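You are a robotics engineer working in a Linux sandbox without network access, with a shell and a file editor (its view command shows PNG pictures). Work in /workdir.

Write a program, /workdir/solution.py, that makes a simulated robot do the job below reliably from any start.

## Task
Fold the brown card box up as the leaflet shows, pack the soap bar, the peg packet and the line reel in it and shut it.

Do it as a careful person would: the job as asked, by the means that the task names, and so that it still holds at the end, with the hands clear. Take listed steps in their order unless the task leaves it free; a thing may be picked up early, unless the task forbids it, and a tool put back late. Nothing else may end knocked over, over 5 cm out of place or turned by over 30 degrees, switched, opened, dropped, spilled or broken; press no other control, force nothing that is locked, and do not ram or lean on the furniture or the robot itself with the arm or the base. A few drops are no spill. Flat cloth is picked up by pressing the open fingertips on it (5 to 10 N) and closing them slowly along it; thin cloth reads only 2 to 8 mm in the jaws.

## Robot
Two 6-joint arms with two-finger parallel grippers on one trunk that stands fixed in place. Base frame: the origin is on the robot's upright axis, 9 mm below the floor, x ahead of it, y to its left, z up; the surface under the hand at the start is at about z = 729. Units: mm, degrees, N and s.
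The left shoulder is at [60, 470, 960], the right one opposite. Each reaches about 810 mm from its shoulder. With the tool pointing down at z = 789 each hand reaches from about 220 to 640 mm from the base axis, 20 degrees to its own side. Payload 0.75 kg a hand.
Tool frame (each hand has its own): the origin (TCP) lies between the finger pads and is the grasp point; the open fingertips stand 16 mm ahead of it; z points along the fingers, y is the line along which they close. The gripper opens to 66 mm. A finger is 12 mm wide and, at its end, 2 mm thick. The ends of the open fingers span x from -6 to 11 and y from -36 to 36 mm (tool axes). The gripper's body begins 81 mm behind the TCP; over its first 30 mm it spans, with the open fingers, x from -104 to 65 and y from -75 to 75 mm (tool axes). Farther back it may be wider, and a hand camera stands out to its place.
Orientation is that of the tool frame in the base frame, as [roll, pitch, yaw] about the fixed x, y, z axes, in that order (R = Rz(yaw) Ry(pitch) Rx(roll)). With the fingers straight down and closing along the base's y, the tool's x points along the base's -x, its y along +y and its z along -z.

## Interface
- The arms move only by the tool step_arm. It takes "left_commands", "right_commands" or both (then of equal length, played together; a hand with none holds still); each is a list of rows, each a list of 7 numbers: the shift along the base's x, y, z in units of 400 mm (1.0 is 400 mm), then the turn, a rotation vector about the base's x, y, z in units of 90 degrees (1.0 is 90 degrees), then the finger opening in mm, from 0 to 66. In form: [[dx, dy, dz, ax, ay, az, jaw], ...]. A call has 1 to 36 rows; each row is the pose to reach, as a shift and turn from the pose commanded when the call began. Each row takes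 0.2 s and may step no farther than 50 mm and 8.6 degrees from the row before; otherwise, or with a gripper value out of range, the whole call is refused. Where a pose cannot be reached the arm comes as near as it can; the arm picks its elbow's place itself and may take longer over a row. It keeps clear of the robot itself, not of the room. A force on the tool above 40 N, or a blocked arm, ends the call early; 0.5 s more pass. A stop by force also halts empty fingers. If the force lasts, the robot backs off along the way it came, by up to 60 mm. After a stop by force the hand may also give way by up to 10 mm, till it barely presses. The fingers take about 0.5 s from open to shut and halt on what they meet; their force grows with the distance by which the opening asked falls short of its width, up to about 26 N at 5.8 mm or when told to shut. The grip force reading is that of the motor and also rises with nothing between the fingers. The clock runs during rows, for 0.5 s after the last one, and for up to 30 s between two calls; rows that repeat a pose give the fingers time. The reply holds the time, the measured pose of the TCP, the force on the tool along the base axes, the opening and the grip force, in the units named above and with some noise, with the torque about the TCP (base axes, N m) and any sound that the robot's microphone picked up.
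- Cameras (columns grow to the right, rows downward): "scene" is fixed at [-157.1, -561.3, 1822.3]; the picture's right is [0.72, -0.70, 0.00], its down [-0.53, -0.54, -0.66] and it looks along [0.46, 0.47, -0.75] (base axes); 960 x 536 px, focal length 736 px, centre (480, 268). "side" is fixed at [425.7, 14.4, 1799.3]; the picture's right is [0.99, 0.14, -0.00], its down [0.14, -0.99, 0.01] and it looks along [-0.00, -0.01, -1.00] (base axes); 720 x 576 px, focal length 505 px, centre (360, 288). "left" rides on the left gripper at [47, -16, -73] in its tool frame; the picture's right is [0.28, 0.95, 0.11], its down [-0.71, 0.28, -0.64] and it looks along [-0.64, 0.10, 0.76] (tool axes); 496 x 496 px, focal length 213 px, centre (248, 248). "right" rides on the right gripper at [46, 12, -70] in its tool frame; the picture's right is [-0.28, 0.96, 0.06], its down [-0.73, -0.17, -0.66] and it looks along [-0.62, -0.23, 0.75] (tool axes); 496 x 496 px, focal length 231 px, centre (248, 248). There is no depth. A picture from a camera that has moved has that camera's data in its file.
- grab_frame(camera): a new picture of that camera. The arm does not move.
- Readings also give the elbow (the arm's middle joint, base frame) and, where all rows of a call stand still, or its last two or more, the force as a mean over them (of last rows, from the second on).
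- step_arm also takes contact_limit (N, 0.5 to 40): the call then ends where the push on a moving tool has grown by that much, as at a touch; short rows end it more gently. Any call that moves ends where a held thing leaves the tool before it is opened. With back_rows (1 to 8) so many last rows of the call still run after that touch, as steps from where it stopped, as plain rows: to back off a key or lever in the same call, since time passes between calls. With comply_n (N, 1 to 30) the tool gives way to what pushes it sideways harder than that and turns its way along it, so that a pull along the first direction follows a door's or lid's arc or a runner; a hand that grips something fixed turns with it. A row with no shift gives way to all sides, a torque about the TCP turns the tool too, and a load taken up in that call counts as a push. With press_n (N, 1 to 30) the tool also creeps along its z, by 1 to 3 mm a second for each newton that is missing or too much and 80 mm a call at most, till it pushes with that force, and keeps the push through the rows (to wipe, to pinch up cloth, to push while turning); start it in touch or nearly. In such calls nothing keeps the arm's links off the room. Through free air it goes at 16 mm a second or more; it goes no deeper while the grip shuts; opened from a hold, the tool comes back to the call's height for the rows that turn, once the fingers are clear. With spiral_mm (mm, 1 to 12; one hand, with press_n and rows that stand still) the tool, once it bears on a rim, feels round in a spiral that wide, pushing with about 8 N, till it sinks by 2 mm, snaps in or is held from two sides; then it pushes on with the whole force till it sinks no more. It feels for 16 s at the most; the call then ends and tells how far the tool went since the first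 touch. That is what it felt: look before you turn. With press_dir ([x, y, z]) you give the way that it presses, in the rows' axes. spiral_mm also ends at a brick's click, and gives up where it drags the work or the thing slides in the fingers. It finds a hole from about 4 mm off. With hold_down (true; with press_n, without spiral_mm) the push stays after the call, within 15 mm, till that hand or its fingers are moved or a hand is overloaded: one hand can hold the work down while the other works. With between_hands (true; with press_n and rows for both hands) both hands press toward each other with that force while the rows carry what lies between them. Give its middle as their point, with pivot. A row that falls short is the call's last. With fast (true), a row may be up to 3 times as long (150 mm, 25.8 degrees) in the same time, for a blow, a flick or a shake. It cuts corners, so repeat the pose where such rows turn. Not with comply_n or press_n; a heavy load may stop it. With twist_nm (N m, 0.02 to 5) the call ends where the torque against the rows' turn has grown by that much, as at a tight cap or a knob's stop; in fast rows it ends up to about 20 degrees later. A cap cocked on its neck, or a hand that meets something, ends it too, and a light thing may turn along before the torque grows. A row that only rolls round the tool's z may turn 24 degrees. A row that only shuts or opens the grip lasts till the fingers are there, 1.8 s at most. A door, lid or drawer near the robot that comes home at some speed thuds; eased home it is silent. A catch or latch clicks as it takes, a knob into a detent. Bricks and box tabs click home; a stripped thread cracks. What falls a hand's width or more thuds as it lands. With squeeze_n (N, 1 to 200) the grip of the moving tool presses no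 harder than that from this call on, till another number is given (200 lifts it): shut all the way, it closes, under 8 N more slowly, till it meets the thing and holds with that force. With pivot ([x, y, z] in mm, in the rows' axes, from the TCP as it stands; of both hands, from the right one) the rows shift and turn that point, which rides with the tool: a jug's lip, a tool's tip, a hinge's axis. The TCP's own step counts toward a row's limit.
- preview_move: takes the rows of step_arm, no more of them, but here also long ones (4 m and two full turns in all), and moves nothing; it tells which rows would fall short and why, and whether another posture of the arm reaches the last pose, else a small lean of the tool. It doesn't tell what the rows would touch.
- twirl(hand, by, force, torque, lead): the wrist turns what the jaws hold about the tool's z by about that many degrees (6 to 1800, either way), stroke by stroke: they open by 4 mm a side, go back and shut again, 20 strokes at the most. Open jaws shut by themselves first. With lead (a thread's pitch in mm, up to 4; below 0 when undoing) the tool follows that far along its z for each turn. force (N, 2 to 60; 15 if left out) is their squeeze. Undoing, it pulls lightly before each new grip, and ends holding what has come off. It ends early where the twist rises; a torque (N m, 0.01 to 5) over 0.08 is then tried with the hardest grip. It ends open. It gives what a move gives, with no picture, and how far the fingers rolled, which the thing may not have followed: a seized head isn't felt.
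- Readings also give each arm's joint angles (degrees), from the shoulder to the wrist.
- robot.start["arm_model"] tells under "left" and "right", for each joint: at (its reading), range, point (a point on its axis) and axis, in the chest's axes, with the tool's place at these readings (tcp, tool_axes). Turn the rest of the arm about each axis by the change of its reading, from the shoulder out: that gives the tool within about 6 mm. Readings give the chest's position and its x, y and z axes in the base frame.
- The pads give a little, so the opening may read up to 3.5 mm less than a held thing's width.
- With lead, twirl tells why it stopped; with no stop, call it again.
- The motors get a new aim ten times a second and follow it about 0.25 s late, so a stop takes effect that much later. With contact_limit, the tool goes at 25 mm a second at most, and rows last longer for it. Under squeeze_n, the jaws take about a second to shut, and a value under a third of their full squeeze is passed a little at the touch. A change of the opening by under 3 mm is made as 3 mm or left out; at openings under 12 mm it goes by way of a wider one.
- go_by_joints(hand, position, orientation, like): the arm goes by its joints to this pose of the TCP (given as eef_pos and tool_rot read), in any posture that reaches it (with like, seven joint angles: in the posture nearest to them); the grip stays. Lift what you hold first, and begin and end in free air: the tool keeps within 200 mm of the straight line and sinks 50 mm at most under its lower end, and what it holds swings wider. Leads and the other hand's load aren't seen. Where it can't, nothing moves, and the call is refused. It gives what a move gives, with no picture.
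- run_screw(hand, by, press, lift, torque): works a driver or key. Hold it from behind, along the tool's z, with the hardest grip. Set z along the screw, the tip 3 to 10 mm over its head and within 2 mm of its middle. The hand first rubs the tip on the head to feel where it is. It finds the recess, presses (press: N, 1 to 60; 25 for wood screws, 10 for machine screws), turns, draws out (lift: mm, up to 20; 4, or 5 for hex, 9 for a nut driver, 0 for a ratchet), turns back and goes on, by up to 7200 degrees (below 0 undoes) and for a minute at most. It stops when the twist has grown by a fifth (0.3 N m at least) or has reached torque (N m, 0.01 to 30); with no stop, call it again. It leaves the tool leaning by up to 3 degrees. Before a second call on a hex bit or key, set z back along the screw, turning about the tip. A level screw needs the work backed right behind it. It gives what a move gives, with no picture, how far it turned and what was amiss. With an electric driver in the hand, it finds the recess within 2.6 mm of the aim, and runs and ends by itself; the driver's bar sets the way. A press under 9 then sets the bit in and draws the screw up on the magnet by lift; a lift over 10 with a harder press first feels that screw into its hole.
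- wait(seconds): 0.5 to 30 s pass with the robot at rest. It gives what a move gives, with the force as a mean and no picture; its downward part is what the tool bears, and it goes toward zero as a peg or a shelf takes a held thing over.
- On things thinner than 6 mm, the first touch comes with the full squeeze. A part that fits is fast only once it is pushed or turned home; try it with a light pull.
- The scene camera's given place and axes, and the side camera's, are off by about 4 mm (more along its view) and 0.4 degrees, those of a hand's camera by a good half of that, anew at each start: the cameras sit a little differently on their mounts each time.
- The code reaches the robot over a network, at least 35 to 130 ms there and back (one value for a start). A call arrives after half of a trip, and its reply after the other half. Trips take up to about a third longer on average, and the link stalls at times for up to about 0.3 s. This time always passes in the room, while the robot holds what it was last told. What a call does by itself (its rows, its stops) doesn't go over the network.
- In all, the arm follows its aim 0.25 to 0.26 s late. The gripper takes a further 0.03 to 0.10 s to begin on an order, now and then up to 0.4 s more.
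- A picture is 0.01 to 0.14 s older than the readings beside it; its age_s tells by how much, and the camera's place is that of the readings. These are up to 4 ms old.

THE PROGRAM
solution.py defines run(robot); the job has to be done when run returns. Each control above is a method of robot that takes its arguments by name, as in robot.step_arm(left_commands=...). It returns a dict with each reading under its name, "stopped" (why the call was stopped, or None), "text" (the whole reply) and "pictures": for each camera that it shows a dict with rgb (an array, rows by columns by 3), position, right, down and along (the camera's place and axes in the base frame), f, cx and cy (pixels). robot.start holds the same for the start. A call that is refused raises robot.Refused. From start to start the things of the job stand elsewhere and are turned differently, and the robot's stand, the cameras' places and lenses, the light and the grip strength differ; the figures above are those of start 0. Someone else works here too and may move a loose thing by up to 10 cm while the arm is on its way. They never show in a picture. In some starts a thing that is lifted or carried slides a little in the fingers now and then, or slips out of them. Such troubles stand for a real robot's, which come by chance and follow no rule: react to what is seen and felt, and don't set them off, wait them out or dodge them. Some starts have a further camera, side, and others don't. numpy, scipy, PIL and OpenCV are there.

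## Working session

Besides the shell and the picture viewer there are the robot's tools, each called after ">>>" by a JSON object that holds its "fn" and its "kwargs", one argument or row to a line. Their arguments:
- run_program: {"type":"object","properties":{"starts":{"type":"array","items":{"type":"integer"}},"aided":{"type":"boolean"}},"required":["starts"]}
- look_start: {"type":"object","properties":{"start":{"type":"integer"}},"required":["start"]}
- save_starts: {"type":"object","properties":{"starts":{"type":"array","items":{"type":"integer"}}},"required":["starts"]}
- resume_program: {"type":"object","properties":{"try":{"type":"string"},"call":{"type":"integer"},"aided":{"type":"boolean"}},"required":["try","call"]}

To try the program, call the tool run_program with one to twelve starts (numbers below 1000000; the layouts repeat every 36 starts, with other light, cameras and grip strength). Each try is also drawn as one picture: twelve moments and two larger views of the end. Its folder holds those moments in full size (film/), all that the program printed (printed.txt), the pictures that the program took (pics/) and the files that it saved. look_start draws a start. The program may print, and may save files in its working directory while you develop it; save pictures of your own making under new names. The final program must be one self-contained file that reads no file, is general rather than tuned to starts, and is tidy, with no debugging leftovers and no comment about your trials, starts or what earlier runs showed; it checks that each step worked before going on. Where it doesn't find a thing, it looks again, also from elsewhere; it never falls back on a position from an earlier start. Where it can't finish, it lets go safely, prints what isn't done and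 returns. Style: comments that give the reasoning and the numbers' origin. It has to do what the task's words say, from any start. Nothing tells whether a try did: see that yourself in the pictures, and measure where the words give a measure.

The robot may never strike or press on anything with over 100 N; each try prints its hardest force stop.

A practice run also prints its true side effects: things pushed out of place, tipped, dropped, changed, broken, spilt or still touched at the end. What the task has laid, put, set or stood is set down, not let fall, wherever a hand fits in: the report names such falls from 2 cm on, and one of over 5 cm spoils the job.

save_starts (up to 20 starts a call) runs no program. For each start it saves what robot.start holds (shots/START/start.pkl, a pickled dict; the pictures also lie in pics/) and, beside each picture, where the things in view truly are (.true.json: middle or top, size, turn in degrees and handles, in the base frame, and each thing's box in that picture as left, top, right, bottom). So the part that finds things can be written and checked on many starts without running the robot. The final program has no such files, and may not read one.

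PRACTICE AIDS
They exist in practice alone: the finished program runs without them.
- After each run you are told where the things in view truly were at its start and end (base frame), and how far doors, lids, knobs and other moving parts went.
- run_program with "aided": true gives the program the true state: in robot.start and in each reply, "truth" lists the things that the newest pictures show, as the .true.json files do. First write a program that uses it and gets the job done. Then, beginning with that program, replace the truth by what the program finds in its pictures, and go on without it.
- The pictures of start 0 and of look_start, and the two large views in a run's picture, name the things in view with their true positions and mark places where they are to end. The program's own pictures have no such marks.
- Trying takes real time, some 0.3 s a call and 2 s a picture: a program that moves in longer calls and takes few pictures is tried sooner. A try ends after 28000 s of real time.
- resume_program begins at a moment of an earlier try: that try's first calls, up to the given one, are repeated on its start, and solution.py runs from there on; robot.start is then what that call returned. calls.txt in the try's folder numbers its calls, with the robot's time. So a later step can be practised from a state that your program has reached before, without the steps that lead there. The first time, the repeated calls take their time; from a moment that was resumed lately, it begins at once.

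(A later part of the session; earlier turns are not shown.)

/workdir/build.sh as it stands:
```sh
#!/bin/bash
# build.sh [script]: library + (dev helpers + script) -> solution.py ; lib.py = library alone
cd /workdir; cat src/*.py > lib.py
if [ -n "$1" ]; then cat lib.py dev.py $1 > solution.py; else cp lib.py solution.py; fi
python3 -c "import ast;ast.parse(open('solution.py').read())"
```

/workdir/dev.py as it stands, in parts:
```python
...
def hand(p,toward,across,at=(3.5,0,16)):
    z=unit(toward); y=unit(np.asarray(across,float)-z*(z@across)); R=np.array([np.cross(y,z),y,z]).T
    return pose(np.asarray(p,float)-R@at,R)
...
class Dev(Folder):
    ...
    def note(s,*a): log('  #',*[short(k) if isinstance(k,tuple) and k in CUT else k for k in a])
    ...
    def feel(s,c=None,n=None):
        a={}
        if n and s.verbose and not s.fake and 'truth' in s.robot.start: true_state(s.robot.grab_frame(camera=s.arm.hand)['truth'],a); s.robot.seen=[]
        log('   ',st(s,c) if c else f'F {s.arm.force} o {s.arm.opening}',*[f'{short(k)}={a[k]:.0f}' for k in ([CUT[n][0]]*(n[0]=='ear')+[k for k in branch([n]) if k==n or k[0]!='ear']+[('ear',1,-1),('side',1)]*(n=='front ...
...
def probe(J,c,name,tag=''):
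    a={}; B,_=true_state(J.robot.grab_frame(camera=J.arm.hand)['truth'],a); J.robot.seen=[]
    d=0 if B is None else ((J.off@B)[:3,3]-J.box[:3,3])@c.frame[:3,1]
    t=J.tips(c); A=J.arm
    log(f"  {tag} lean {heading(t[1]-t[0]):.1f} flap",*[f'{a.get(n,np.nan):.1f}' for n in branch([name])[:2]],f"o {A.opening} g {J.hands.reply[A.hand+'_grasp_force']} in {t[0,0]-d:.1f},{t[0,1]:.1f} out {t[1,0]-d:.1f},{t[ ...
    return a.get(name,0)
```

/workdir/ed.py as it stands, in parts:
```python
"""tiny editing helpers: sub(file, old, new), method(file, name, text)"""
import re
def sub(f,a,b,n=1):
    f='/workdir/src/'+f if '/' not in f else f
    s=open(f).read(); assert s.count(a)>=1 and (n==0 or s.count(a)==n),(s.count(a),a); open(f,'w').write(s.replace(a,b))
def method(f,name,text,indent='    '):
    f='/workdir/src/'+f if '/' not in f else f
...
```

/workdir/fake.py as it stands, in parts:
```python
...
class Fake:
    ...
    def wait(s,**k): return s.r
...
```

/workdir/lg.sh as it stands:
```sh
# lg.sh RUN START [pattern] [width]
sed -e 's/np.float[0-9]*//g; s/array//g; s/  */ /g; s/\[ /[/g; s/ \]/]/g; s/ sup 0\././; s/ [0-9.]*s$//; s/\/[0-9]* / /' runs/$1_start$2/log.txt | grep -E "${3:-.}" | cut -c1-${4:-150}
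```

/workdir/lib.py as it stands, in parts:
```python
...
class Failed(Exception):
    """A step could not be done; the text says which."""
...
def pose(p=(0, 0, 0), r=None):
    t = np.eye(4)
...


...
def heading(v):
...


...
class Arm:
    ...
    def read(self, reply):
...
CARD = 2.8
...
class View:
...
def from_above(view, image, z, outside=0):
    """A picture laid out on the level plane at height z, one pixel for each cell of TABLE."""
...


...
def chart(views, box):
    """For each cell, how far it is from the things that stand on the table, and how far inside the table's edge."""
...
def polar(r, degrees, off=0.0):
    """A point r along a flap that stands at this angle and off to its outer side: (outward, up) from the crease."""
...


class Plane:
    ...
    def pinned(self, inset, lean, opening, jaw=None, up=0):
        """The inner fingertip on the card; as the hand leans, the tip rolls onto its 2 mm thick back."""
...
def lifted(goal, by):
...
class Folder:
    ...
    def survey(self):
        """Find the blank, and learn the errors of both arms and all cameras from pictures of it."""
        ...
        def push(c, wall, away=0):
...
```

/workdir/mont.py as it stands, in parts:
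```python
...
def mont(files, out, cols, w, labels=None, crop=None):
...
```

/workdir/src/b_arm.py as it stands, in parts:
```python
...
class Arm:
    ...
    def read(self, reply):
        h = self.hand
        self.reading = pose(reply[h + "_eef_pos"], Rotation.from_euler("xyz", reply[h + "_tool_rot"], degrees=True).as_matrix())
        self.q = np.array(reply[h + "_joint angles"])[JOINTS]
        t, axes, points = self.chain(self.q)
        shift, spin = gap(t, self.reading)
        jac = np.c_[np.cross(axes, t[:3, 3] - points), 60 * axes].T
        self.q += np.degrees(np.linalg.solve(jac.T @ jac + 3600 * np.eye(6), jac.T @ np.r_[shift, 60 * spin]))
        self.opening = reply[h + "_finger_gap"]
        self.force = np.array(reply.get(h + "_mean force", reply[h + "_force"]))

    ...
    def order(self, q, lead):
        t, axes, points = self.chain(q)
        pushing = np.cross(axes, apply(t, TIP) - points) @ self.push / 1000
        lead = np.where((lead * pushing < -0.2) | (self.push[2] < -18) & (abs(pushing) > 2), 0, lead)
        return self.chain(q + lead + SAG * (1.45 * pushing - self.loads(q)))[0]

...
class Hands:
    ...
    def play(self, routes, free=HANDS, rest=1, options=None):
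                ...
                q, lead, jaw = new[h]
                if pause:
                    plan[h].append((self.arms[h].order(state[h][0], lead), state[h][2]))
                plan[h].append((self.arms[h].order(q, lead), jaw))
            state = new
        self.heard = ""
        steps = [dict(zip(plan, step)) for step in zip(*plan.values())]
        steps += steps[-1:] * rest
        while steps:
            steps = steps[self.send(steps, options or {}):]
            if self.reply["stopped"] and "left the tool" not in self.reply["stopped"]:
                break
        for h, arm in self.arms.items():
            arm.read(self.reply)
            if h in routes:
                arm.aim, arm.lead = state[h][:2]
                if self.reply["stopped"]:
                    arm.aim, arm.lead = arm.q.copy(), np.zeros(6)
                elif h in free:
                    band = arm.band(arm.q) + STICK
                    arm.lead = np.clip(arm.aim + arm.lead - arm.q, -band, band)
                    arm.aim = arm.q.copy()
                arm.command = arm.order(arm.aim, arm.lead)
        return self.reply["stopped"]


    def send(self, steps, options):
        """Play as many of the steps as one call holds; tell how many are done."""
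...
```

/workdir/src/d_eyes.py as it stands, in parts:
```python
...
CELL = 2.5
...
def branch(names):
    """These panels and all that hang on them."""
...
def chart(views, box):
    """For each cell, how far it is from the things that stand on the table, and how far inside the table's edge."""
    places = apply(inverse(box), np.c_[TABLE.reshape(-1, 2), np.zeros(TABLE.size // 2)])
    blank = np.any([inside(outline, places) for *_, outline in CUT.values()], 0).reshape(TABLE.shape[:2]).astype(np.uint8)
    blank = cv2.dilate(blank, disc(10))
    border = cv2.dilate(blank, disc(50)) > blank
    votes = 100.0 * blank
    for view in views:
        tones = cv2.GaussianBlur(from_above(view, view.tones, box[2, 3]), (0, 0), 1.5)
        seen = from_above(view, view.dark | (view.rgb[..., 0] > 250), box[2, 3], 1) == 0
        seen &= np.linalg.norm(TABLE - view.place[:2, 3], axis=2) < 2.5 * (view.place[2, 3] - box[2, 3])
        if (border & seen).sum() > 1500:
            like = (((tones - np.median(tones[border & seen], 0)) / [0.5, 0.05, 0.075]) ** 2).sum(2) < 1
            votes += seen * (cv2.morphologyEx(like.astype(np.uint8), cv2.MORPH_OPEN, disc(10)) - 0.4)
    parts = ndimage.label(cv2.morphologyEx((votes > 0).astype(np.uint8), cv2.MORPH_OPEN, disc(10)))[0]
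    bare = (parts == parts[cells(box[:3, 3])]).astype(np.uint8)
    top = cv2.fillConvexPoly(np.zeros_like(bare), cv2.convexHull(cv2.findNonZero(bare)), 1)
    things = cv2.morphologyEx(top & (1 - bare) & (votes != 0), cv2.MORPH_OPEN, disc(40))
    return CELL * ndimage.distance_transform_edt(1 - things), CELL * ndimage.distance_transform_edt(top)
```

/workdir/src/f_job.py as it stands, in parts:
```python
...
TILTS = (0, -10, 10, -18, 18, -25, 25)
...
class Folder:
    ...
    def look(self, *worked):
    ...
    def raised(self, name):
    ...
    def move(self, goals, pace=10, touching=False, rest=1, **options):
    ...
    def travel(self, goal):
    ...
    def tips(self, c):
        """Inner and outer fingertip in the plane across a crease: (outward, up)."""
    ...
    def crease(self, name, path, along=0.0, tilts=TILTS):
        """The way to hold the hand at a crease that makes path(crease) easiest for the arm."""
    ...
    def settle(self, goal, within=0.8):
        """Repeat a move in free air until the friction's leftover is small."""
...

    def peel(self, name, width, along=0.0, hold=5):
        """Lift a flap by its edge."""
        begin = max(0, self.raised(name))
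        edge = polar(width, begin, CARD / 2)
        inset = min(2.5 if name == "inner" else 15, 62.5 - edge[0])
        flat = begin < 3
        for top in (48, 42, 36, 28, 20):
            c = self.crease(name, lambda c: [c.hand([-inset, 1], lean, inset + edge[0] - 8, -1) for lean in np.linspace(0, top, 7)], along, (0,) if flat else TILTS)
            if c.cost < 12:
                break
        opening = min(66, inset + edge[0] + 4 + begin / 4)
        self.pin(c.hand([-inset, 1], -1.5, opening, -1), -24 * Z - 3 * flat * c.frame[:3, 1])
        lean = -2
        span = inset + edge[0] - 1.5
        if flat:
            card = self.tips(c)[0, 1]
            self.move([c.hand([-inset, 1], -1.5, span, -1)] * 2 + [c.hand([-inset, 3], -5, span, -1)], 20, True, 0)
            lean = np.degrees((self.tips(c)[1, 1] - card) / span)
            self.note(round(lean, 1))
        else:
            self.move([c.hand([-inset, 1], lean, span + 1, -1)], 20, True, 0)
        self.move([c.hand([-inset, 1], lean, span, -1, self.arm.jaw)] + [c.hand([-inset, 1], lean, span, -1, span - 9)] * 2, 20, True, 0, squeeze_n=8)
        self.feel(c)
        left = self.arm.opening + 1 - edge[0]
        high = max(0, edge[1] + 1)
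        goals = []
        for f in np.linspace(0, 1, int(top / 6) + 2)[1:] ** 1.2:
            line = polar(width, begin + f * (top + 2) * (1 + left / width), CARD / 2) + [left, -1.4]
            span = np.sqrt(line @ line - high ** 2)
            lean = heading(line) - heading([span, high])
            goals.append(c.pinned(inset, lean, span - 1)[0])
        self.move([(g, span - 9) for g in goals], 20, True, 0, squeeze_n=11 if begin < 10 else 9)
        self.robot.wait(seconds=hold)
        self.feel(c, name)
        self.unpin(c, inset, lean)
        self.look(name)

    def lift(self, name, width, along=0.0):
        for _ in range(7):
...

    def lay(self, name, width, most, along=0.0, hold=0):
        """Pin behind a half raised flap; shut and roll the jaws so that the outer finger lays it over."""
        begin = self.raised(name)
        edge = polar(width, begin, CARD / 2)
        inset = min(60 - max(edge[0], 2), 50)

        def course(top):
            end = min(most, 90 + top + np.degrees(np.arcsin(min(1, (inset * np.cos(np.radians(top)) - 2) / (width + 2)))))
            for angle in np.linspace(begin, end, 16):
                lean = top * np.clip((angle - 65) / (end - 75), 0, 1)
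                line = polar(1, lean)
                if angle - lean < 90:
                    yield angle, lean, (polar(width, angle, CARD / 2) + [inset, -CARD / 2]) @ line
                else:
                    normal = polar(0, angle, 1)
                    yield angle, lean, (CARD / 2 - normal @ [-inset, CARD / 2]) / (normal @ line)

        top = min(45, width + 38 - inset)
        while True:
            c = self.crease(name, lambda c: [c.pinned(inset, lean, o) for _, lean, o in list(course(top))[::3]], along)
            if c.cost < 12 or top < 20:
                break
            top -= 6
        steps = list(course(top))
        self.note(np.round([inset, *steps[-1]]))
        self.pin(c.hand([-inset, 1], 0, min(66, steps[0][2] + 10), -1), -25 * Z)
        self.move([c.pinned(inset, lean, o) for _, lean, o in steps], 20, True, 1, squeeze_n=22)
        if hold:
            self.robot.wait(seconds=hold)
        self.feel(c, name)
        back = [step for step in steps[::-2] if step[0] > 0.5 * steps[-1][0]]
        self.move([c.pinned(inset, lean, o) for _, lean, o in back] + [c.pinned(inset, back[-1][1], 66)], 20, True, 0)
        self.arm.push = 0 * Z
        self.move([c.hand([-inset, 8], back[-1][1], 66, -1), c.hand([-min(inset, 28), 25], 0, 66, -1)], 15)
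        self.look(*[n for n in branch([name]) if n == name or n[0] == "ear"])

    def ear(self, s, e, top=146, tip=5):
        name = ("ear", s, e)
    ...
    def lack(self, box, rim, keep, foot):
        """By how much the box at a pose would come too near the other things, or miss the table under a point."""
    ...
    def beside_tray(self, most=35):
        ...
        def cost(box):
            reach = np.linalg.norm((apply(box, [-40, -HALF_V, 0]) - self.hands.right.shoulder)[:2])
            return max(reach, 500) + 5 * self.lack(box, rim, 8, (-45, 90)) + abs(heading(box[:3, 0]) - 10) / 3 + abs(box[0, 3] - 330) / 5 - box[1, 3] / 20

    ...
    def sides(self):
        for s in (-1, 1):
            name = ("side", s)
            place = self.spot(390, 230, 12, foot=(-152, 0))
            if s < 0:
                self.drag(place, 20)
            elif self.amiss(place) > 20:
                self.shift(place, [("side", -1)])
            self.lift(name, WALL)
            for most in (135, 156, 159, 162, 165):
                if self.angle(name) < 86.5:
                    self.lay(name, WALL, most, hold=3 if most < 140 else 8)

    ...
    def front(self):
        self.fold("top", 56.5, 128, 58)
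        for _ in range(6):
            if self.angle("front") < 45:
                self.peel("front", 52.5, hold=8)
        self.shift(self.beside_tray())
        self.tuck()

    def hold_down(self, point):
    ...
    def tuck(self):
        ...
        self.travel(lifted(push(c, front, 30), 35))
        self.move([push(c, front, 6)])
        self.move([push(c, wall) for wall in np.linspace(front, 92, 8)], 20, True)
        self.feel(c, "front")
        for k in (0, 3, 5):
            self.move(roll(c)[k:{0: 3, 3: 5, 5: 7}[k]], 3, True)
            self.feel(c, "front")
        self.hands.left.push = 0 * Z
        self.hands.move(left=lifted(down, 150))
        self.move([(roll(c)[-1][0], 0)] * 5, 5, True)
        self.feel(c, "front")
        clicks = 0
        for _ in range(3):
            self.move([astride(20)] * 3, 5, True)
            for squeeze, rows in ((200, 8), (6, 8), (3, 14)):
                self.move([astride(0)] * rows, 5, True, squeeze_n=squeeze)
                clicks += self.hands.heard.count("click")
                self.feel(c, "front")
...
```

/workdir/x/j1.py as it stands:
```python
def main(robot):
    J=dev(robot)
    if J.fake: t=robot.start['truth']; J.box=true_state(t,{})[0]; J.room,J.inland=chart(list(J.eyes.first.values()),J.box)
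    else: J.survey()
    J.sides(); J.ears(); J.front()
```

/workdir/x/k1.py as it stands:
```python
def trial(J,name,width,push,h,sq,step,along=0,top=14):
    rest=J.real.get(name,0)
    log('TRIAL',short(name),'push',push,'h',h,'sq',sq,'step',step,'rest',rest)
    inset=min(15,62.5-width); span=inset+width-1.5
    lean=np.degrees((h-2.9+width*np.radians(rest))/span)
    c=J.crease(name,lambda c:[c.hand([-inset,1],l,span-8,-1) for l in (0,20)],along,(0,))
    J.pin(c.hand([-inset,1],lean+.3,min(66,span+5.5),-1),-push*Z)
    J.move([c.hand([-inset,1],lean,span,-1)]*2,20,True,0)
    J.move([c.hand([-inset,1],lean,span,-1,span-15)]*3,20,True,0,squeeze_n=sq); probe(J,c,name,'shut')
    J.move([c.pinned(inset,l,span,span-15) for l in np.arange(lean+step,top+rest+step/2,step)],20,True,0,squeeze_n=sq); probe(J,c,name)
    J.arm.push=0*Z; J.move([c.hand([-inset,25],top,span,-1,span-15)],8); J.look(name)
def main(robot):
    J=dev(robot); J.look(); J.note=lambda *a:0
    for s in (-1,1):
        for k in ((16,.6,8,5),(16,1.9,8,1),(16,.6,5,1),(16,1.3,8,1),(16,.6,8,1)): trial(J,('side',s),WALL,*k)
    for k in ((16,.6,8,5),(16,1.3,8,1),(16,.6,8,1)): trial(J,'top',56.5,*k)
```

>>> {"fn": "resume_program", "kwargs": {
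  "try": "098_start22",
  "call": 69,
  "aided": true
}}

```text
start 22: the program ran to its end; ended at 413 s after 204 calls; force stops 0; side effects: none; picture: runs/101_start22/film.png
truly, at the start (base frame, mm): brown card box middle [450.0, 240.0, 726.0], turned -12.0 degrees; soap bar middle [258.0, -55.0, 738.0], turned -91.0 degrees; brown card box inside top [450.0, 242.0, 727.0], turned -12.0 degrees; peg packet middle [331.0, -106.0, 740.0], turned -70.0 degrees; line reel middle [402.0, -176.0, 740.0], turned -155.0 degrees; small white tray middle [333.0, -107.0, 730.0], turned -125.0 degrees; brown card box left side middle [330.0, 266.0, 726.0], turned to 0.0 degrees (shut 90.0, open 0.0); brown card box left back ear middle [354.0, 377.0, 726.0], turned to 0.0 degrees (shut 90.0, open 0.0); brown card box left front ear middle [307.0, 153.0, 726.0], turned to -0.0 degrees (shut 90.0, open 0.0); brown card box back wall middle [474.0, 352.0, 726.0], turned to -0.0 degrees (shut 90.0, open 0.0); brown card box inner wall middle [414.0, 72.0, 726.0], turned to -0.0 degrees (shut 90.0, open 0.0); brown card box front wall middle [426.0, 128.0, 726.0], turned to -0.0 degrees (shut 90.0, open 0.0); brown card box wall top middle [420.0, 100.0, 726.0], turned to -0.0 degrees (shut 90.0, open 0.0); brown card box right side middle [569.0, 215.0, 726.0], turned to 0.0 degrees (shut 90.0, open 0.0); brown card box left lid wing middle [388.0, 486.0, 726.0], turned to 0.0 degrees (shut 90.0, open 0.0); brown card box lid middle [497.0, 460.0, 726.0], turned to 0.0 degrees (shut 90.0, open 0.0)
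truly, at the end (base frame, mm): brown card box middle [374.0, 251.0, 726.0], turned 7.0 degrees; soap bar middle [258.0, -55.0, 738.0], turned -91.0 degrees; brown card box inside top [374.0, 252.0, 727.0], turned 7.0 degrees; peg packet middle [331.0, -106.0, 740.0], turned -70.0 degrees; line reel middle [402.0, -176.0, 740.0], turned -155.0 degrees; brown card box inner wall middle [395.0, 80.0, 726.0], turned to -0.4 degrees (shut 90.0, open 0.0); brown card box wall top middle [392.0, 108.0, 726.0], turned to 0.4 degrees (shut 90.0, open 0.0); brown card box front wall middle [388.0, 137.0, 726.0], turned to -0.0 degrees (shut 90.0, open 0.0); brown card box left front ear middle [267.0, 121.0, 726.0], turned to -0.0 degrees (shut 90.0, open 0.0); brown card box right front ear middle [509.0, 152.0, 726.0], turned to -0.0 degrees (shut 90.0, open 0.0); small white tray middle [333.0, -107.0, 730.0], turned -125.0 degrees; brown card box left side middle [253.0, 235.0, 726.0], turned to 1.4 degrees (shut 90.0, open 0.0); brown card box right side middle [495.0, 266.0, 726.0], turned to 1.0 degrees (shut 90.0, open 0.0); brown card box back wall middle [360.0, 365.0, 726.0], turned to -0.0 degrees (shut 90.0, open 0.0); brown card box left back ear middle [239.0, 349.0, 726.0], turned to 0.0 degrees (shut 90.0, open 0.0); brown card box right back ear middle [481.0, 379.0, 726.0], turned to 0.0 degrees (shut 90.0, open 0.0)
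truly, parts that move: brown card box left side turns from 90 (shut) to 0 (open) degrees: 0 at the start, 0 to 2.1 on the way, 1.4 at the end; brown card box left back ear turns from 90 (shut) to 0 (open) degrees: 0 at the start, 0 to 0 on the way, 0 at the end; brown card box left front ear turns from 90 (shut) to 0 (open) degrees: -0 at the start, -0 to -0 on the way, -0 at the end; brown card box back wall turns from 90 (shut) to 0 (open) degrees: -0 at the start, -0 to -0 on the way, -0 at the end; brown card box inner wall turns from 90 (shut) to 0 (open) degrees: -0 at the start, -0.4 to 9 on the way, -0.4 at the end; brown card box front wall turns from 90 (shut) to 0 (open) degrees: -0 at the start, -0.1 to -0 on the way, -0 at the end; brown card box wall top turns from 90 (shut) to 0 (open) degrees: -0 at the start, -0.2 to 9.8 on the way, 0.4 at the end; brown card box right side turns from 90 (shut) to 0 (open) degrees: 0 at the start, 0 to 1.9 on the way, 1 at the end
```

```bash
cd /workdir && sh lg.sh 101 22 '^[T ]'
```

```text
TRIAL s- push 16 h 0.6 sq 8 step 5 rest 0.0
 shut lean -2.3 flap 0.0 0.0 o 60.5 g 8.5 in -10.5,1.9 out 49.9,-0.5 d 0.4 F 5,25
 lean 12.2 flap 0.2 0.0 o 57.1 g 0.1 in -10.2,2.6 out 45.6,14.6 d 0.6 F 3,18
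TRIAL s- push 16 h 1.9 sq 8 step 1 rest 0.2
 shut lean -0.8 flap 0.7 0.0 o 61.2 g 9.0 in -11.3,2.0 out 49.9,1.2 d 0.1 F 4,28
 lean 13.5 flap 1.0 0.0 o 46.6 g 0.4 in -10.7,2.4 out 34.6,13.2 d 2.7 F -0,18
TRIAL s- push 16 h 0.6 sq 5 step 1 rest 1.0
 MOVE 174.9 ["(row 1: the arm would meet the robot's body; short by 10.0 mm and 1.0 degrees)"] 2 (([251., 221., 732.]), ([-0., 0., -1.]), [53.3, 25.3,
 shut lean -1.6 flap 1.1 0.0 o 52.8 g 4.8 in -2.7,1.8 out 50.0,0.3 d -4.9 F 3,10
 lean 14.5 flap 2.1 0.0 o 45.8 g 0.0 in 2.9,2.6 out 47.3,14.1 d -5.5 F 4,4
TRIAL s- push 16 h 1.3 sq 8 step 1 rest 2.1
 shut lean -0.2 flap 1.8 0.0 o 62.4 g 6.2 in -12.5,2.0 out 49.9,1.8 d 0.8 F 5,20
 lean 15.1 flap 2.0 0.0 o 46.3 g 0.4 in -11.6,2.4 out 33.1,14.4 d 2.7 F -1,15
TRIAL s- push 16 h 0.6 sq 8 step 1 rest 2.0
 shut lean -0.4 flap 2.1 0.0 o 61.7 g 9.4 in -11.6,1.9 out 50.1,1.5 d 0.5 F 8,26
 lean 14.9 flap 1.3 -0.0 o 45.8 g 0.0 in -11.0,2.4 out 33.2,14.2 d 2.5 F -3,16
TRIAL s+ push 16 h 0.6 sq 8 step 5 rest 0.0
 shut lean -2.0 flap 0.2 0.0 o 61.7 g 8.9 in -11.1,2.6 out 50.5,0.4 d 1.2 F 9,16
 lean 12.3 flap 0.3 0.0 o 58.3 g 0.1 in -10.9,2.6 out 46.1,15.1 d 1.2 F 5,18
TRIAL s+ push 16 h 1.9 sq 8 step 1 rest 0.3
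 shut lean -0.4 flap 0.6 0.0 o 60.7 g 8.8 in -9.9,2.6 out 50.8,2.2 d 0.1 F 12,12
 lean 13.5 flap 1.9 0.0 o 45.4 g 0.1 in -9.8,3.0 out 34.4,13.6 d 1.2 F 1,17
TRIAL s+ push 16 h 0.6 sq 5 step 1 rest 1.9
 shut lean -0.5 flap 1.7 0.0 o 59.5 g 6.1 in -8.9,2.7 out 50.6,2.2 d -1.7 F 10,12
 lean 14.5 flap 1.1 0.0 o 45.8 g 0.2 in -8.6,2.9 out 35.7,14.4 d -0.1 F 2,15
TRIAL s+ push 16 h 1.3 sq 8 step 1 rest 1.1
 shut lean -0.4 flap 1.3 0.0 o 61.9 g 9.6 in -11.6,2.8 out 50.3,2.3 d 0.9 F 10,14
 lean 14.5 flap 1.0 0.0 o 46.6 g 0.0 in -11.6,2.9 out 33.5,14.6 d 2.1 F 1,18
TRIAL s+ push 16 h 0.6 sq 8 step 1 rest 1.0
 shut lean -1.2 flap 1.3 0.0 o 62.9 g 7.4 in -12.3,2.6 out 50.6,1.3 d 0.3 F 12,15
 lean 13.9 flap 1.0 0.0 o 47.3 g 0.0 in -12.0,2.9 out 33.9,14.3 d 1.1 F 1,17
TRIAL top push 16 h 0.6 sq 8 step 5 rest -0.0
 shut lean -2.0 flap 0.6 -0.0 o 61.2 g 8.9 in -5.9,1.8 out 55.3,-0.4 d -0.2 F 12,13
 lean 12.4 flap 9.3 8.6 o 60.5 g 7.0 in -6.2,2.5 out 52.9,15.5 d -0.2 F 9,12
TRIAL top push 16 h 1.3 sq 8 step 1 rest -0.1
 shut lean -1.8 flap 0.3 0.2 o 62.2 g 8.9 in -7.3,1.7 out 54.9,-0.3 d 0.4 F 9,16
 lean 12.7 flap 9.3 8.6 o 61.4 g 7.2 in -7.2,2.1 out 52.7,15.6 d 0.4 F 4,18
TRIAL top push 16 h 0.6 sq 8 step 1 rest -0.2
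 shut lean -2.7 flap 0.3 0.2 o 61.0 g 9.2 in -6.0,1.7 out 55.0,-1.2 d 0.1 F 7,16
 lean 13.0 flap 9.8 9.0 o 60.2 g 6.2 in -6.0,2.2 out 52.7,15.8 d 0.2 F 7,16
```

```bash
cd /workdir
python3 - <<'EOF'
from ed import *
sub('b_arm.py',"(lead * pushing < -0.2) | (self.push[2] < -18) & (abs(pushing) > 2)","lead * pushing < -0.2")
sub('x/k1.py',"def trial(J,name,width,push,h,sq,step,along=0,top=14):","def trial(J,name,width,push,h,sq,step,inset,along=0,top=14):")
sub('x/k1.py',"inset=min(15,62.5-width); ","")
sub('x/k1.py',"'rest',rest","'inset',inset,'rest',rest")
sub('x/k1.py',"((16,.6,8,5),(16,1.9,8,1),(16,.6,5,1),(16,1.3,8,1),(16,.6,8,1))","((16,.6,8,2,5.5),(22,.6,12,2,11),(22,.6,16,2,11),(22,.6,12,2,5.5),(22,1.4,14,2,8))")
sub('x/k1.py',"    for k in ((16,.6,8,5),(16,1.3,8,1),(16,.6,8,1)): trial(J,'top',56.5,*k)\n","")
EOF
./build.sh x/k1.py
```

```text
(no output)
```

>>> {"fn": "resume_program", "kwargs": {
  "try": "098_start22",
  "call": 69,
  "aided": true
}}

```text
start 22: the program ran to its end; ended at 326 s after 157 calls; force stops 1, the hardest at 40 N; side effects: none; picture: runs/102_start22/film.png
truly, at the start (base frame, mm): brown card box middle [450.0, 240.0, 726.0], turned -12.0 degrees; soap bar middle [258.0, -55.0, 738.0], turned -91.0 degrees; brown card box inside top [450.0, 242.0, 727.0], turned -12.0 degrees; peg packet middle [331.0, -106.0, 740.0], turned -70.0 degrees; line reel middle [402.0, -176.0, 740.0], turned -155.0 degrees; small white tray middle [333.0, -107.0, 730.0], turned -125.0 degrees; brown card box left side middle [330.0, 266.0, 726.0], turned to 0.0 degrees (shut 90.0, open 0.0); brown card box left back ear middle [354.0, 377.0, 726.0], turned to 0.0 degrees (shut 90.0, open 0.0); brown card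 box left front ear middle [307.0, 153.0, 726.0], turned to -0.0 degrees (shut 90.0, open 0.0); brown card box back wall middle [474.0, 352.0, 726.0], turned to -0.0 degrees (shut 90.0, open 0.0); brown card box inner wall middle [414.0, 72.0, 726.0], turned to -0.0 degrees (shut 90.0, open 0.0); brown card box front wall middle [426.0, 128.0, 726.0], turned to -0.0 degrees (shut 90.0, open 0.0); brown card box wall top middle [420.0, 100.0, 726.0], turned to -0.0 degrees (shut 90.0, open 0.0); brown card box right side middle [569.0, 215.0, 726.0], turned to 0.0 degrees (shut 90.0, open 0.0); brown card box left lid wing middle [388.0, 486.0, 726.0], turned to 0.0 degrees (shut 90.0, open 0.0); brown card box lid middle [497.0, 460.0, 726.0], turned to 0.0 degrees (shut 90.0, open 0.0)
truly, at the end (base frame, mm): brown card box middle [353.0, 234.0, 726.0], turned 6.0 degrees; soap bar middle [258.0, -55.0, 738.0], turned -91.0 degrees; brown card box inside top [353.0, 236.0, 727.0], turned 6.0 degrees; peg packet middle [331.0, -106.0, 740.0], turned -70.0 degrees; line reel middle [402.0, -176.0, 740.0], turned -155.0 degrees; brown card box right side middle [475.0, 247.0, 728.0], turned to 6.2 degrees (shut 90.0, open 0.0); brown card box right front ear middle [486.0, 132.0, 728.0], turned to 0.0 degrees (shut 90.0, open 0.0); brown card box right back ear middle [463.0, 360.0, 728.0], turned to 0.0 degrees (shut 90.0, open 0.0); brown card box front wall middle [365.0, 120.0, 726.0], turned to 0.1 degrees (shut 90.0, open 0.0); brown card box back wall middle [341.0, 348.0, 726.0], turned to 0.0 degrees (shut 90.0, open 0.0); brown card box wall top middle [368.0, 91.0, 726.0], turned to -0.0 degrees (shut 90.0, open 0.0); brown card box inner wall middle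 [371.0, 63.0, 726.0], turned to -0.0 degrees (shut 90.0, open 0.0); brown card box right lid wing middle [441.0, 472.0, 726.0], turned to 0.1 degrees (shut 90.0, open 0.0); card box leaflet middle [781.0, 204.0, 857.0], turned -110.0 degrees; brown card box lid middle [330.0, 457.0, 726.0], turned to -0.0 degrees (shut 90.0, open 0.0); brown card box left side middle [232.0, 222.0, 727.0], turned to 3.6 degrees (shut 90.0, open 0.0)
truly, parts that move: brown card box left side turns from 90 (shut) to 0 (open) degrees: 0 at the start, 0 to 17.9 on the way, 3.6 at the end; brown card box left back ear turns from 90 (shut) to 0 (open) degrees: 0 at the start, 0 to 0 on the way, 0 at the end; brown card box left front ear turns from 90 (shut) to 0 (open) degrees: -0 at the start, -0 to 0.1 on the way, 0.1 at the end; brown card box back wall turns from 90 (shut) to 0 (open) degrees: -0 at the start, -0 to -0 on the way, 0 at the end; brown card box inner wall turns from 90 (shut) to 0 (open) degrees: -0 at the start, -0 to -0 on the way, -0 at the end; brown card box front wall turns from 90 (shut) to 0 (open) degrees: -0 at the start, -0 to 0.1 on the way, 0.1 at the end; brown card box wall top turns from 90 (shut) to 0 (open) degrees: -0 at the start, -0 to -0 on the way, -0 at the end; brown card box right side turns from 90 (shut) to 0 (open) degrees: 0 at the start, 0 to 23.3 on the way, 6.2 at the end
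```

```bash
cd /workdir && sh lg.sh 102 22 '^[T ]'
```

```text
TRIAL s- push 16 h 0.6 sq 8 step 2 inset 5.5 rest 0.0
 shut lean -2.4 flap -0.0 0.0 o 55.7 g 9.5 in -5.8,1.9 out 49.8,-0.4 d 0.6 F 4,23
 lean 13.4 flap 0.1 0.0 o 40.3 g 0.4 in -4.6,2.4 out 34.6,11.8 d 3.3 F -1,16
TRIAL s- push 22 h 0.6 sq 12 step 2 inset 11 rest 0.1
 shut lean -2.1 flap 0.0 0.0 o 61.0 g 9.4 in -11.2,2.0 out 49.8,-0.2 d 0.2 F 4,28
 lean 13.1 flap 0.1 0.0 o 47.5 g 0.6 in -10.9,2.4 out 35.3,13.2 d 1.9 F -2,22
TRIAL s- push 22 h 0.6 sq 16 step 2 inset 11 rest 0.1
 MOVE 174.6 ["(row 6: the arm would meet the robot's body; short by 16.0 mm and 0.0 degrees)"] 8 (([255., 215., 744.]), ([0., 0., -1.]), [53.8, 21.9, 
 MOVE 179.4 ["(row 1: the arm would meet the robot's body; short by 13.0 mm and 2.0 degrees)"] 2 (([250., 223., 729.]), ([0. , 0.1, -1.]), [53.8, 25.2
 shut lean -2.2 flap 0.4 0.1 o 48.2 g 8.0 in 2.0,1.9 out 50.2,-0.0 d -6.0 F 4,8
 lean 13.2 flap 0.7 0.1 o 45.8 g 0.1 in 2.8,3.1 out 47.4,13.5 d -7.5 F 4,3
TRIAL s- push 22 h 0.6 sq 12 step 2 inset 5.5 rest 0.7
 shut lean -2.0 flap 0.4 0.1 o 56.4 g 9.4 in -6.5,1.8 out 49.9,-0.2 d 0.6 F 6,25
 lean 13.6 flap 17.9 0.1 o 55.4 g 9.7 in -6.2,2.3 out 47.7,15.3 d 0.6 F 7,24
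TRIAL s- push 22 h 1.4 sq 14 step 2 inset 8 rest 1.6
 shut lean -0.5 flap 1.5 0.1 o 58.3 g 11.7 in -8.2,2.1 out 50.1,1.6 d 0.3 F 3,25
 lean 14.8 flap 3.7 0.1 o 42.7 g 0.1 in -6.8,2.5 out 34.5,13.4 d 2.8 F 1,17
TRIAL s+ push 16 h 0.6 sq 8 step 2 inset 5.5 rest 0.0
 shut lean -2.0 flap 0.4 0.0 o 55.9 g 9.5 in -5.3,2.8 out 50.6,0.9 d 0.9 F 3,17
 lean 13.6 flap 18.1 0.0 o 55.2 g 6.7 in -5.3,2.9 out 48.4,16.0 d 0.7 F 8,15
TRIAL s+ push 22 h 0.6 sq 12 step 2 inset 11 rest 1.8
 shut lean -0.5 flap 1.8 0.0 o 60.7 g 9.7 in -10.1,2.8 out 50.6,2.3 d 0.2 F 8,17
 lean 15.6 flap 21.3 0.0 o 59.5 g 9.9 in -10.4,2.9 out 46.9,19.0 d 0.1 F 8,17
TRIAL s+ push 22 h 0.6 sq 16 step 2 inset 11 rest 3.6
 shut lean 0.9 flap 3.8 0.0 o 61.9 g 15.8 in -11.6,2.6 out 50.3,3.6 d 0.6 F 10,18
 lean 15.8 flap 5.4 0.0 o 45.6 g 0.1 in -8.3,3.0 out 35.5,15.5 d -0.1 F 2,20
TRIAL s+ push 22 h 0.6 sq 12 step 2 inset 5.5 rest 5.4
 shut lean 2.9 flap 5.6 0.0 o 55.7 g 9.5 in -5.4,2.7 out 50.3,5.5 d -0.0 F 6,18
 lean 18.7 flap 23.3 0.0 o 54.7 g 9.6 in -5.9,3.2 out 45.9,20.7 d 0.1 F 7,18
 MOVE 302.9 stopped in row 2 (left hand): the force on the tool passed its limit at 40 N (th [] 4 (([483., 239., 793.]), ([0.3, 0. , -1.]), [34.2, 36.
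TRIAL s+ push 22 h 1.4 sq 14 step 2 inset 8 rest 4.3
 shut lean 2.2 flap 4.2 0.0 o 57.8 g 11.9 in -7.5,2.6 out 50.2,4.8 d 0.6 F 2,20
 lean 17.7 flap 6.2 0.0 o 41.8 g 0.9 in -7.2,3.1 out 32.6,15.8 d 2.6 F -4,19
```

```bash
cd /workdir
for s in 28 30 35; do echo == $s; sh lg.sh 098 $s | grep -A2 -E "^ # \[.* (1[3-6][0-9])\. " | grep -E "^ (in|# \[)" | paste - - | cut -c1-140; done
```

```text
== 28
 # [21. 135. 45. 16.]	 in -19.2,2.9 out -9.2,12.7 (125.8) F [-17. 7.7 26.4] o 14.0 g 0.3 s-=134 
 # [45. 156. 44. 20.]	 in -40.5,5.6 out -27.7,17.7 (147.5) F [1.7 0.3 5.6] o 17.5 g 4.5 s-=137 
 # [44. 159. 45. 17.]	 in -41.3,3.0 out -28.3,15.8 (150.8) F [-17.8 6.9 26.1] o 18.2 g 4.5 s-=144 
 # [50. 162. 39. 18.]	 in -42.9,7.2 out -30.7,17.1 (150.9) F [-0.9 0.1 7.6] o 15.7 g 4.0 s-=145 
 # [34. 135. 45. 24.]	 in -31.6,2.4 out -15.0,18.5 (129.1) F [4.5 0.9 20.] o 23.1 g 0.1 s+=131 
 # [46. 156. 43. 20.]	 in -40.6,3.9 out -25.0,18.4 (143.6) F [0.6 0.9 5.3] o 21.3 g 3.2 s+=137 
 # [49. 159. 40. 20.]	 in -46.0,2.8 out -31.2,15.0 (154.3) F [8.4 -0.1 13.2] o 19.2 g 0.0 s+=131 
 # [50. 162. 39. 18.]	 in -46.0,2.8 out -31.8,14.2 (155.9) F [8.8 -0.3 14.8] o 18.2 g 0.0 s+=133 
 # [50. 165. 39. 16.]	 in -44.3,4.6 out -31.8,14.8 (155.1) F [1.2 1.2 3.7] o 16.1 g 3.2 s+=127 
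== 30
 # [33. 135. 45. 24.]	 in -32.6,3.0 out -16.2,18.7 (130.9) F [-9.3 4.6 28.4] o 22.7 g 0.2 s-=135 
 # [46. 156. 43. 20.]	 in -40.9,6.6 out -26.8,19.8 (143.6) F [0.1 -0.1 4.] o 19.3 g 9.5 s-=142 
 # [49. 159. 40. 20.]	 in -41.7,6.4 out -27.9,18.3 (146.8) F [-0.2 -0.1 8.9] o 18.2 g 3.6 s-=147 
 # [22. 135. 45. 16.]	 in -19.6,3.3 out -8.9,13.6 (123.4) F [6. 1.2 17.7] o 14.8 g 4.4 s+=136 
 # [47. 156. 42. 21.]	 in -42.9,3.9 out -25.4,19.6 (142.4) F [9.2 0.6 17.8] o 23.5 g 7.7 s+=145 
 # [50. 159. 39. 21.]	 in -47.9,4.1 out -29.9,18.5 (148.3) F [8.4 1.9 17.9] o 23.0 g 7.2 s+=151 
== 35
 # [32. 135. 45. 23.]	 in -29.4,1.9 out -13.9,16.9 (129.4) F [-17.6 6.7 25.7] o 21.6 g 0.0 s-=134 
 # [47. 156. 42. 21.]	 in -44.4,2.7 out -28.0,17.4 (148.1) F [1.9 0. 5.8] o 22.0 g 2.2 s-=142 
 # [49. 159. 40. 20.]	 in -46.2,2.3 out -29.7,16.0 (151.7) F [-6.6 2. 23.] o 21.4 g 7.5 s-=150 
 # [32. 135. 45. 23.]	 in -28.5,2.4 out -13.0,17.7 (126.2) F [6. 3.5 20.4] o 21.8 g 0.0 s+=132 
 # [44. 156. 45. 19.]	 in -38.1,3.7 out -24.0,17.6 (143.8) F [-0.6 1.8 3.8] o 19.8 g 2.4 s+=138 
 # [50. 159. 39. 21.]	 in -45.8,2.6 out -29.0,15.9 (151.3) F [8.9 0.4 14.7] o 21.4 g 3.3 s+=138 
 # [50. 162. 39. 18.]	 in -47.4,2.7 out -32.7,14.4 (156.3) F [7.2 2.1 14.7] o 18.8 g 5.6 s+=139 
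 # [50. 165. 39. 16.]	 in -47.9,2.6 out -34.6,13.2 (159.2) F [8.2 -0.1 15.9] o 17.0 g 6.4 s+=140 
```

```bash
cd /workdir && grep -rh "left the tool" runs/0[3-9]*/log.txt | awk 'length>150' | sed 's/.*stopped in/stopped in/' | cut -c1-260 | grep -v "\[\]" | sort | uniq | head -3; grep -rh "commanded pose" runs/0[0-9]*/log.txt runs/*/printed.txt | grep -o "the commanded pose[^\[]*" | sort | uniq -c | sort -n | awk 'length>45' | tail -5 | cut -c1-250
```

```text
     38 the commanded pose is now the measured one 
```

```bash
cd /workdir && cat > an17.py <<'EOF'
exec(open('lib.py').read()); import pickle,sys,glob,util
from PIL import Image
def views_of(d):
    V=[]
    for c,rgb,f,centre,place in d['views']:
        v=View(dict(rgb=rgb,right=place[:3,0],down=place[:3,1],along=place[:3,2],position=place[:3,3],f=f,cx=centre[0]+.5,cy=centre[1]+.5)); v.camera=c; V.append(v)
    return V
if __name__=='__main__':
  ims=[]
  for f in sorted(sum([glob.glob(f'runs/{r}/survey.pkl') for r in sys.argv[1:]],[])):
    d=pickle.load(open(f,'rb')); V=views_of(d); room,inland=chart(V,d['box'])
    S=np.array([np.where(from_above(v,v.dark,d['box'][2,3],1)[...,None]==0,from_above(v,v.rgb,d['box'][2,3]),np.nan) for v in V if v.camera=='side'])
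    im=np.nan_to_num(np.nanmax(S,0)).astype(np.uint8)
    im[(room>0)&(room<4)]=255,0,0; im[(inland>0)&(inland<4)]=0,255,255
    ims.append(Image.fromarray(im[100:440][::-1,::-1]))
  from mont import mont; mont(ims,'v/a.png',3,480)
EOF
rm -f v/a.png; python3 an17.py '098*' 2>&1 | grep -v -i "warn\|nanmax"
```

```text
(no output)
```

View /workdir/v/a.png

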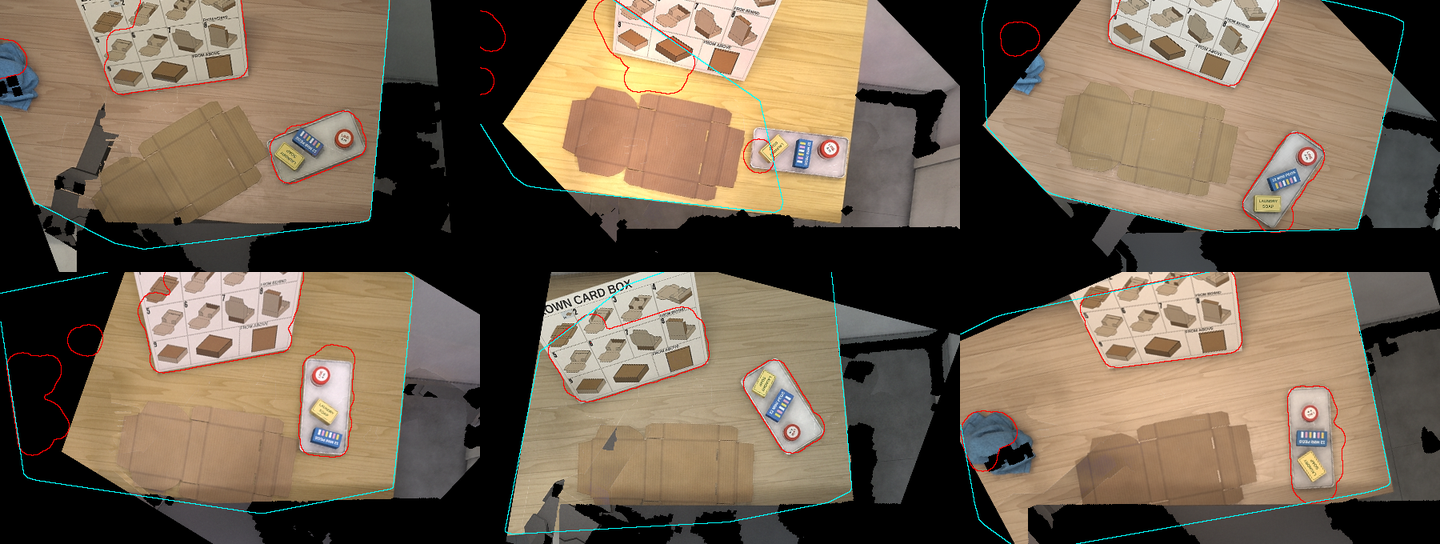

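```bash
cd /workdir && python3 - <<'EOF'
from ed import *
sub('d_eyes.py','''            like = (((tones - np.median(tones[border & seen], 0)) / [0.5, 0.05, 0.075]) ** 2).sum(2) < 1
''','''            wood = np.median(tones[border & seen], 0)
            like = (((tones - wood) / [0.6, 0.035 + 0.08 * wood[2], max(0.075, 0.25 * wood[2])]) ** 2).sum(2) < 1
''')
sub('d_eyes.py','view.rgb[..., 0] > 250','view.rgb[..., 0] > 245')
sub('d_eyes.py','    return CELL * ndimage.distance_transform_edt(1 - things), CELL * ndimage.distance_transform_edt(top)','    return [CELL * (ndimage.distance_transform_edt(free) - ndimage.distance_transform_edt(1 - free)) for free in (1 - things, top)]')
sub('b_arm.py','''        while steps:
            steps = steps[self.send(steps, options or {}):]
            if self.reply["stopped"] and "left the tool" not in self.reply["stopped"]:
                break
''','''        for _ in range(20):
            done = self.send(steps, options or {})
            slipped = "left the tool" in (self.reply["stopped"] or "")
            steps = steps[done - 1:done] * 2 * slipped + steps[done:]
            if not steps or self.reply["stopped"] and not slipped:
                break
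''')
sub('b_arm.py','''                arm.command = arm.order(arm.aim, arm.lead)
        return''','''                    arm.command = arm.order(arm.aim, arm.lead)
        return''')
sub('b_arm.py','self.opening = reply[h + "_finger_gap"]','self.opening, self.grip = reply[h + "_finger_gap"], reply[h + "_grasp_force"]')
F='f_job.py'
method(F,'pin','''
    def pin(self, down, force=17):
        self.travel(lifted(down, 5))
        self.settle(lifted(down, 4))
        self.move(down, 4, True, 0)
        self.arm.push = -force * Z
        self.move([down, down], 4, True, 0)
''')
method(F,'unpin','''
    def slope(self, c):
        inner, outer = self.tips(c)
        return heading(outer - inner)

    def bite(self, c, inset, span):
        """Take the edge of a flat flap, with the outer fingertip right on the table; tell the hand's lean."""
        card = self.tips(c)[0, 1]
        self.move([c.pinned(inset, -1.5, span)] * 2 + [c.pinned(inset, -5, span, up=2)], 20, True, 0)
        level = np.degrees((self.tips(c)[1, 1] - card) / span)
        lean = level + 0.5
        self.move([c.pinned(inset, lean, span)] * 2, 20, True, 0)
        self.move([c.pinned(inset, lean, span, span - 10)] * 2, 20, True, 0, squeeze_n=8)
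        held = self.arm.opening
        for _ in range(6):
            self.note(*np.round([level, lean, self.slope(c), self.arm.opening], 1))
            if self.slope(c) < level + 0.08 or self.arm.opening < held - 1.5:
                break
            lean -= np.clip(self.slope(c) - level, 0.2, 0.6)
            self.move([c.pinned(inset, lean, span, span - 10)], 20, True, 0, squeeze_n=8)
        return lean
''')
method(F,'peel','''
    def peel(self, name, width, along=0.0, hold=5):
        """Lift a flap by its edge."""
        begin = max(0, self.raised(name))
        flat = begin < 5
        edge = polar(width, begin, CARD / 2)
        inset = min(8 if flat else 15, 63.5 - edge[0])
        for top in (48, 42, 36, 28, 20):
            c = self.crease(name, lambda c: [c.pinned(inset, lean, inset + edge[0] - 8) for lean in np.linspace(0, top, 7)], along, (0,) if flat else TILTS)
            if c.cost < 12:
                break
        self.pin(c.pinned(inset, -1.5, min(66, inset + edge[0] + 4 + begin / 4)))
        span = inset + edge[0] - 1.5
        if flat:
            lean = self.bite(c, inset, span)
        else:
            lean = -2
            self.move([c.pinned(inset, lean, span + 1)], 20, True, 0)
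            self.move([c.pinned(inset, lean, span, span - 10)] * 3, 20, True, 0, squeeze_n=8)
        self.feel(c)
        left, high = self.arm.opening + 1 - edge[0], 0 if flat else edge[1] + 1
        course = []
        for rise in np.r_[np.arange(1.5, 24, 1.5), np.arange(24, 90, 4)] if flat else np.arange(3, 90, 4):
            line = polar(width, begin * (not flat) + rise, CARD / 2) + [left, -CARD / 2]
            span = np.sqrt(line @ line - high ** 2)
            lean = heading(line) - heading([span, high])
            if lean < top:
                course.append((lean, span - 1))
        self.move([c.pinned(inset, *step, course[-1][1] - 8) for step in course], 20, True, 0, squeeze_n=9)
        self.robot.wait(seconds=hold)
        self.feel(c, name)
        back = course[:-8:-1] if self.arm.grip > 2 else course[-1:]
        self.move([c.pinned(inset, *step) for step in back], 20, True, 0, squeeze_n=9)
        self.arm.push = 0 * Z
        lean, span = back[-1]
        self.move([c.pinned(inset, lean, span, up=7)] * 3 + [c.pinned(inset, lean, 66, up=9)] * 2 + [c.pinned(inset, lean / 2, 66, up=25)], 15, squeeze_n=9)
        self.look(name)
''')
method(F,'lay','''
    def lay(self, name, width, most, along=0.0, hold=0):
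        """Pin behind a half raised flap; shut and roll the jaws so that the outer finger lays it over."""
        begin = self.raised(name)
        edge = polar(width, begin, CARD / 2)
        inset = min(60 - max(edge[0], 2), 52)

        def course(top):
            steep = min(most, 90 + top)
            for angle in np.linspace(begin, most, 16):
                lean = top * np.clip((angle - 65) / (steep - 70), 0, 1)
                if angle <= steep:
                    yield angle, lean, (polar(width, angle, CARD / 2) + [inset, -CARD / 2]) @ polar(1, lean)
                else:
                    line = polar(polar(inset, top)[1] * (1.03 - (angle - steep) / 250), angle, CARD / 2) + [inset, -CARD / 2]
                    yield angle, heading(line), np.linalg.norm(line)

        top = min(45, width + 45 - inset)
        while True:
            c = self.crease(name, lambda c: [c.pinned(inset, lean, o) for _, lean, o in list(course(top))[::2]], along)
            if c.cost < 12 or top < 20:
                break
            top -= 6
        steps = list(course(top))
        self.note(np.round([inset, top, *steps[-1]]))
        self.pin(c.pinned(inset, 0, min(66, steps[0][2] + 10)))
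        self.move([c.pinned(inset, lean, o) for _, lean, o in steps], 20, True, 1, squeeze_n=22)
        if hold:
            self.robot.wait(seconds=hold)
        self.feel(c, name)
        back = [step for step in steps[::-2] if step[0] > 0.5 * most]
        self.arm.push = -12 * Z
        self.move([c.pinned(inset, lean, o) for _, lean, o in back] + [c.pinned(inset, back[-1][1], 66)], 20, True, 0)
        self.arm.push = 0 * Z
        self.move([c.hand([-inset, 8], back[-1][1], 66, -1), c.hand([-min(inset, 28), 25], 0, 66, -1)], 15)
        self.look(*[n for n in branch([name]) if n == name or n[0] == "ear"])
''')
sub(F,'for most in (135, 156, 159, 162, 165)','for most in (135, 154, 158, 162)')
sub(F,'5 * self.lack(box, rim, 8, (-45, 90))','8 * self.lack(box, rim, 8, (-45, 90))')
sub(F,'''        self.hands.move(left=lifted(down, 150))
''','''        self.hands.move(left=[lifted(down, 30), pose([0, 150, 150]) @ down[0]])
''')
sub(F,'''            if self.angle("front") < 45:
                self.peel("front", 52.5, hold=8)
''','''            if self.angle("front") < 45:
                self.peel("front", 52.5, hold=8)
        if self.angle("front") < 35:
            raise Failed("the front wall does not rise")
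''')
EOF
./build.sh x/j1.py && python3 fake.py 1 && rm -f v/a.png; python3 an17.py '098*' 2>&1 | grep -v -i "warn\|nanmax"; grep -h "^[0-9].*front" runs/074*/log.txt | cut -c1-200 | tail -7
```

```text
1 ok 206 457
296 begin [421.  328.7 719.7] yaw 2.0 tilt 0 front=0.7 s-=86.0 e--=86.0 e-+=85.9 s+=83.8 e+-=85.1 e++=83.3
389 free [390.  364.6 719.9] yaw -0.9 tilt 0 front=25.2 top=80.6 inner=6.3 s-=89.4 e--=85.9 e-+=85.2 s+=89.1 e+-=85.1 e++=82.8
401 free [391.9 380.1 719.8] yaw -0.5 tilt 0 front=51.8 top=79.5 inner=6.3 s-=88.7 e--=86.3 e-+=85.1 s+=88.4 e+-=86.1 e++=82.7
```

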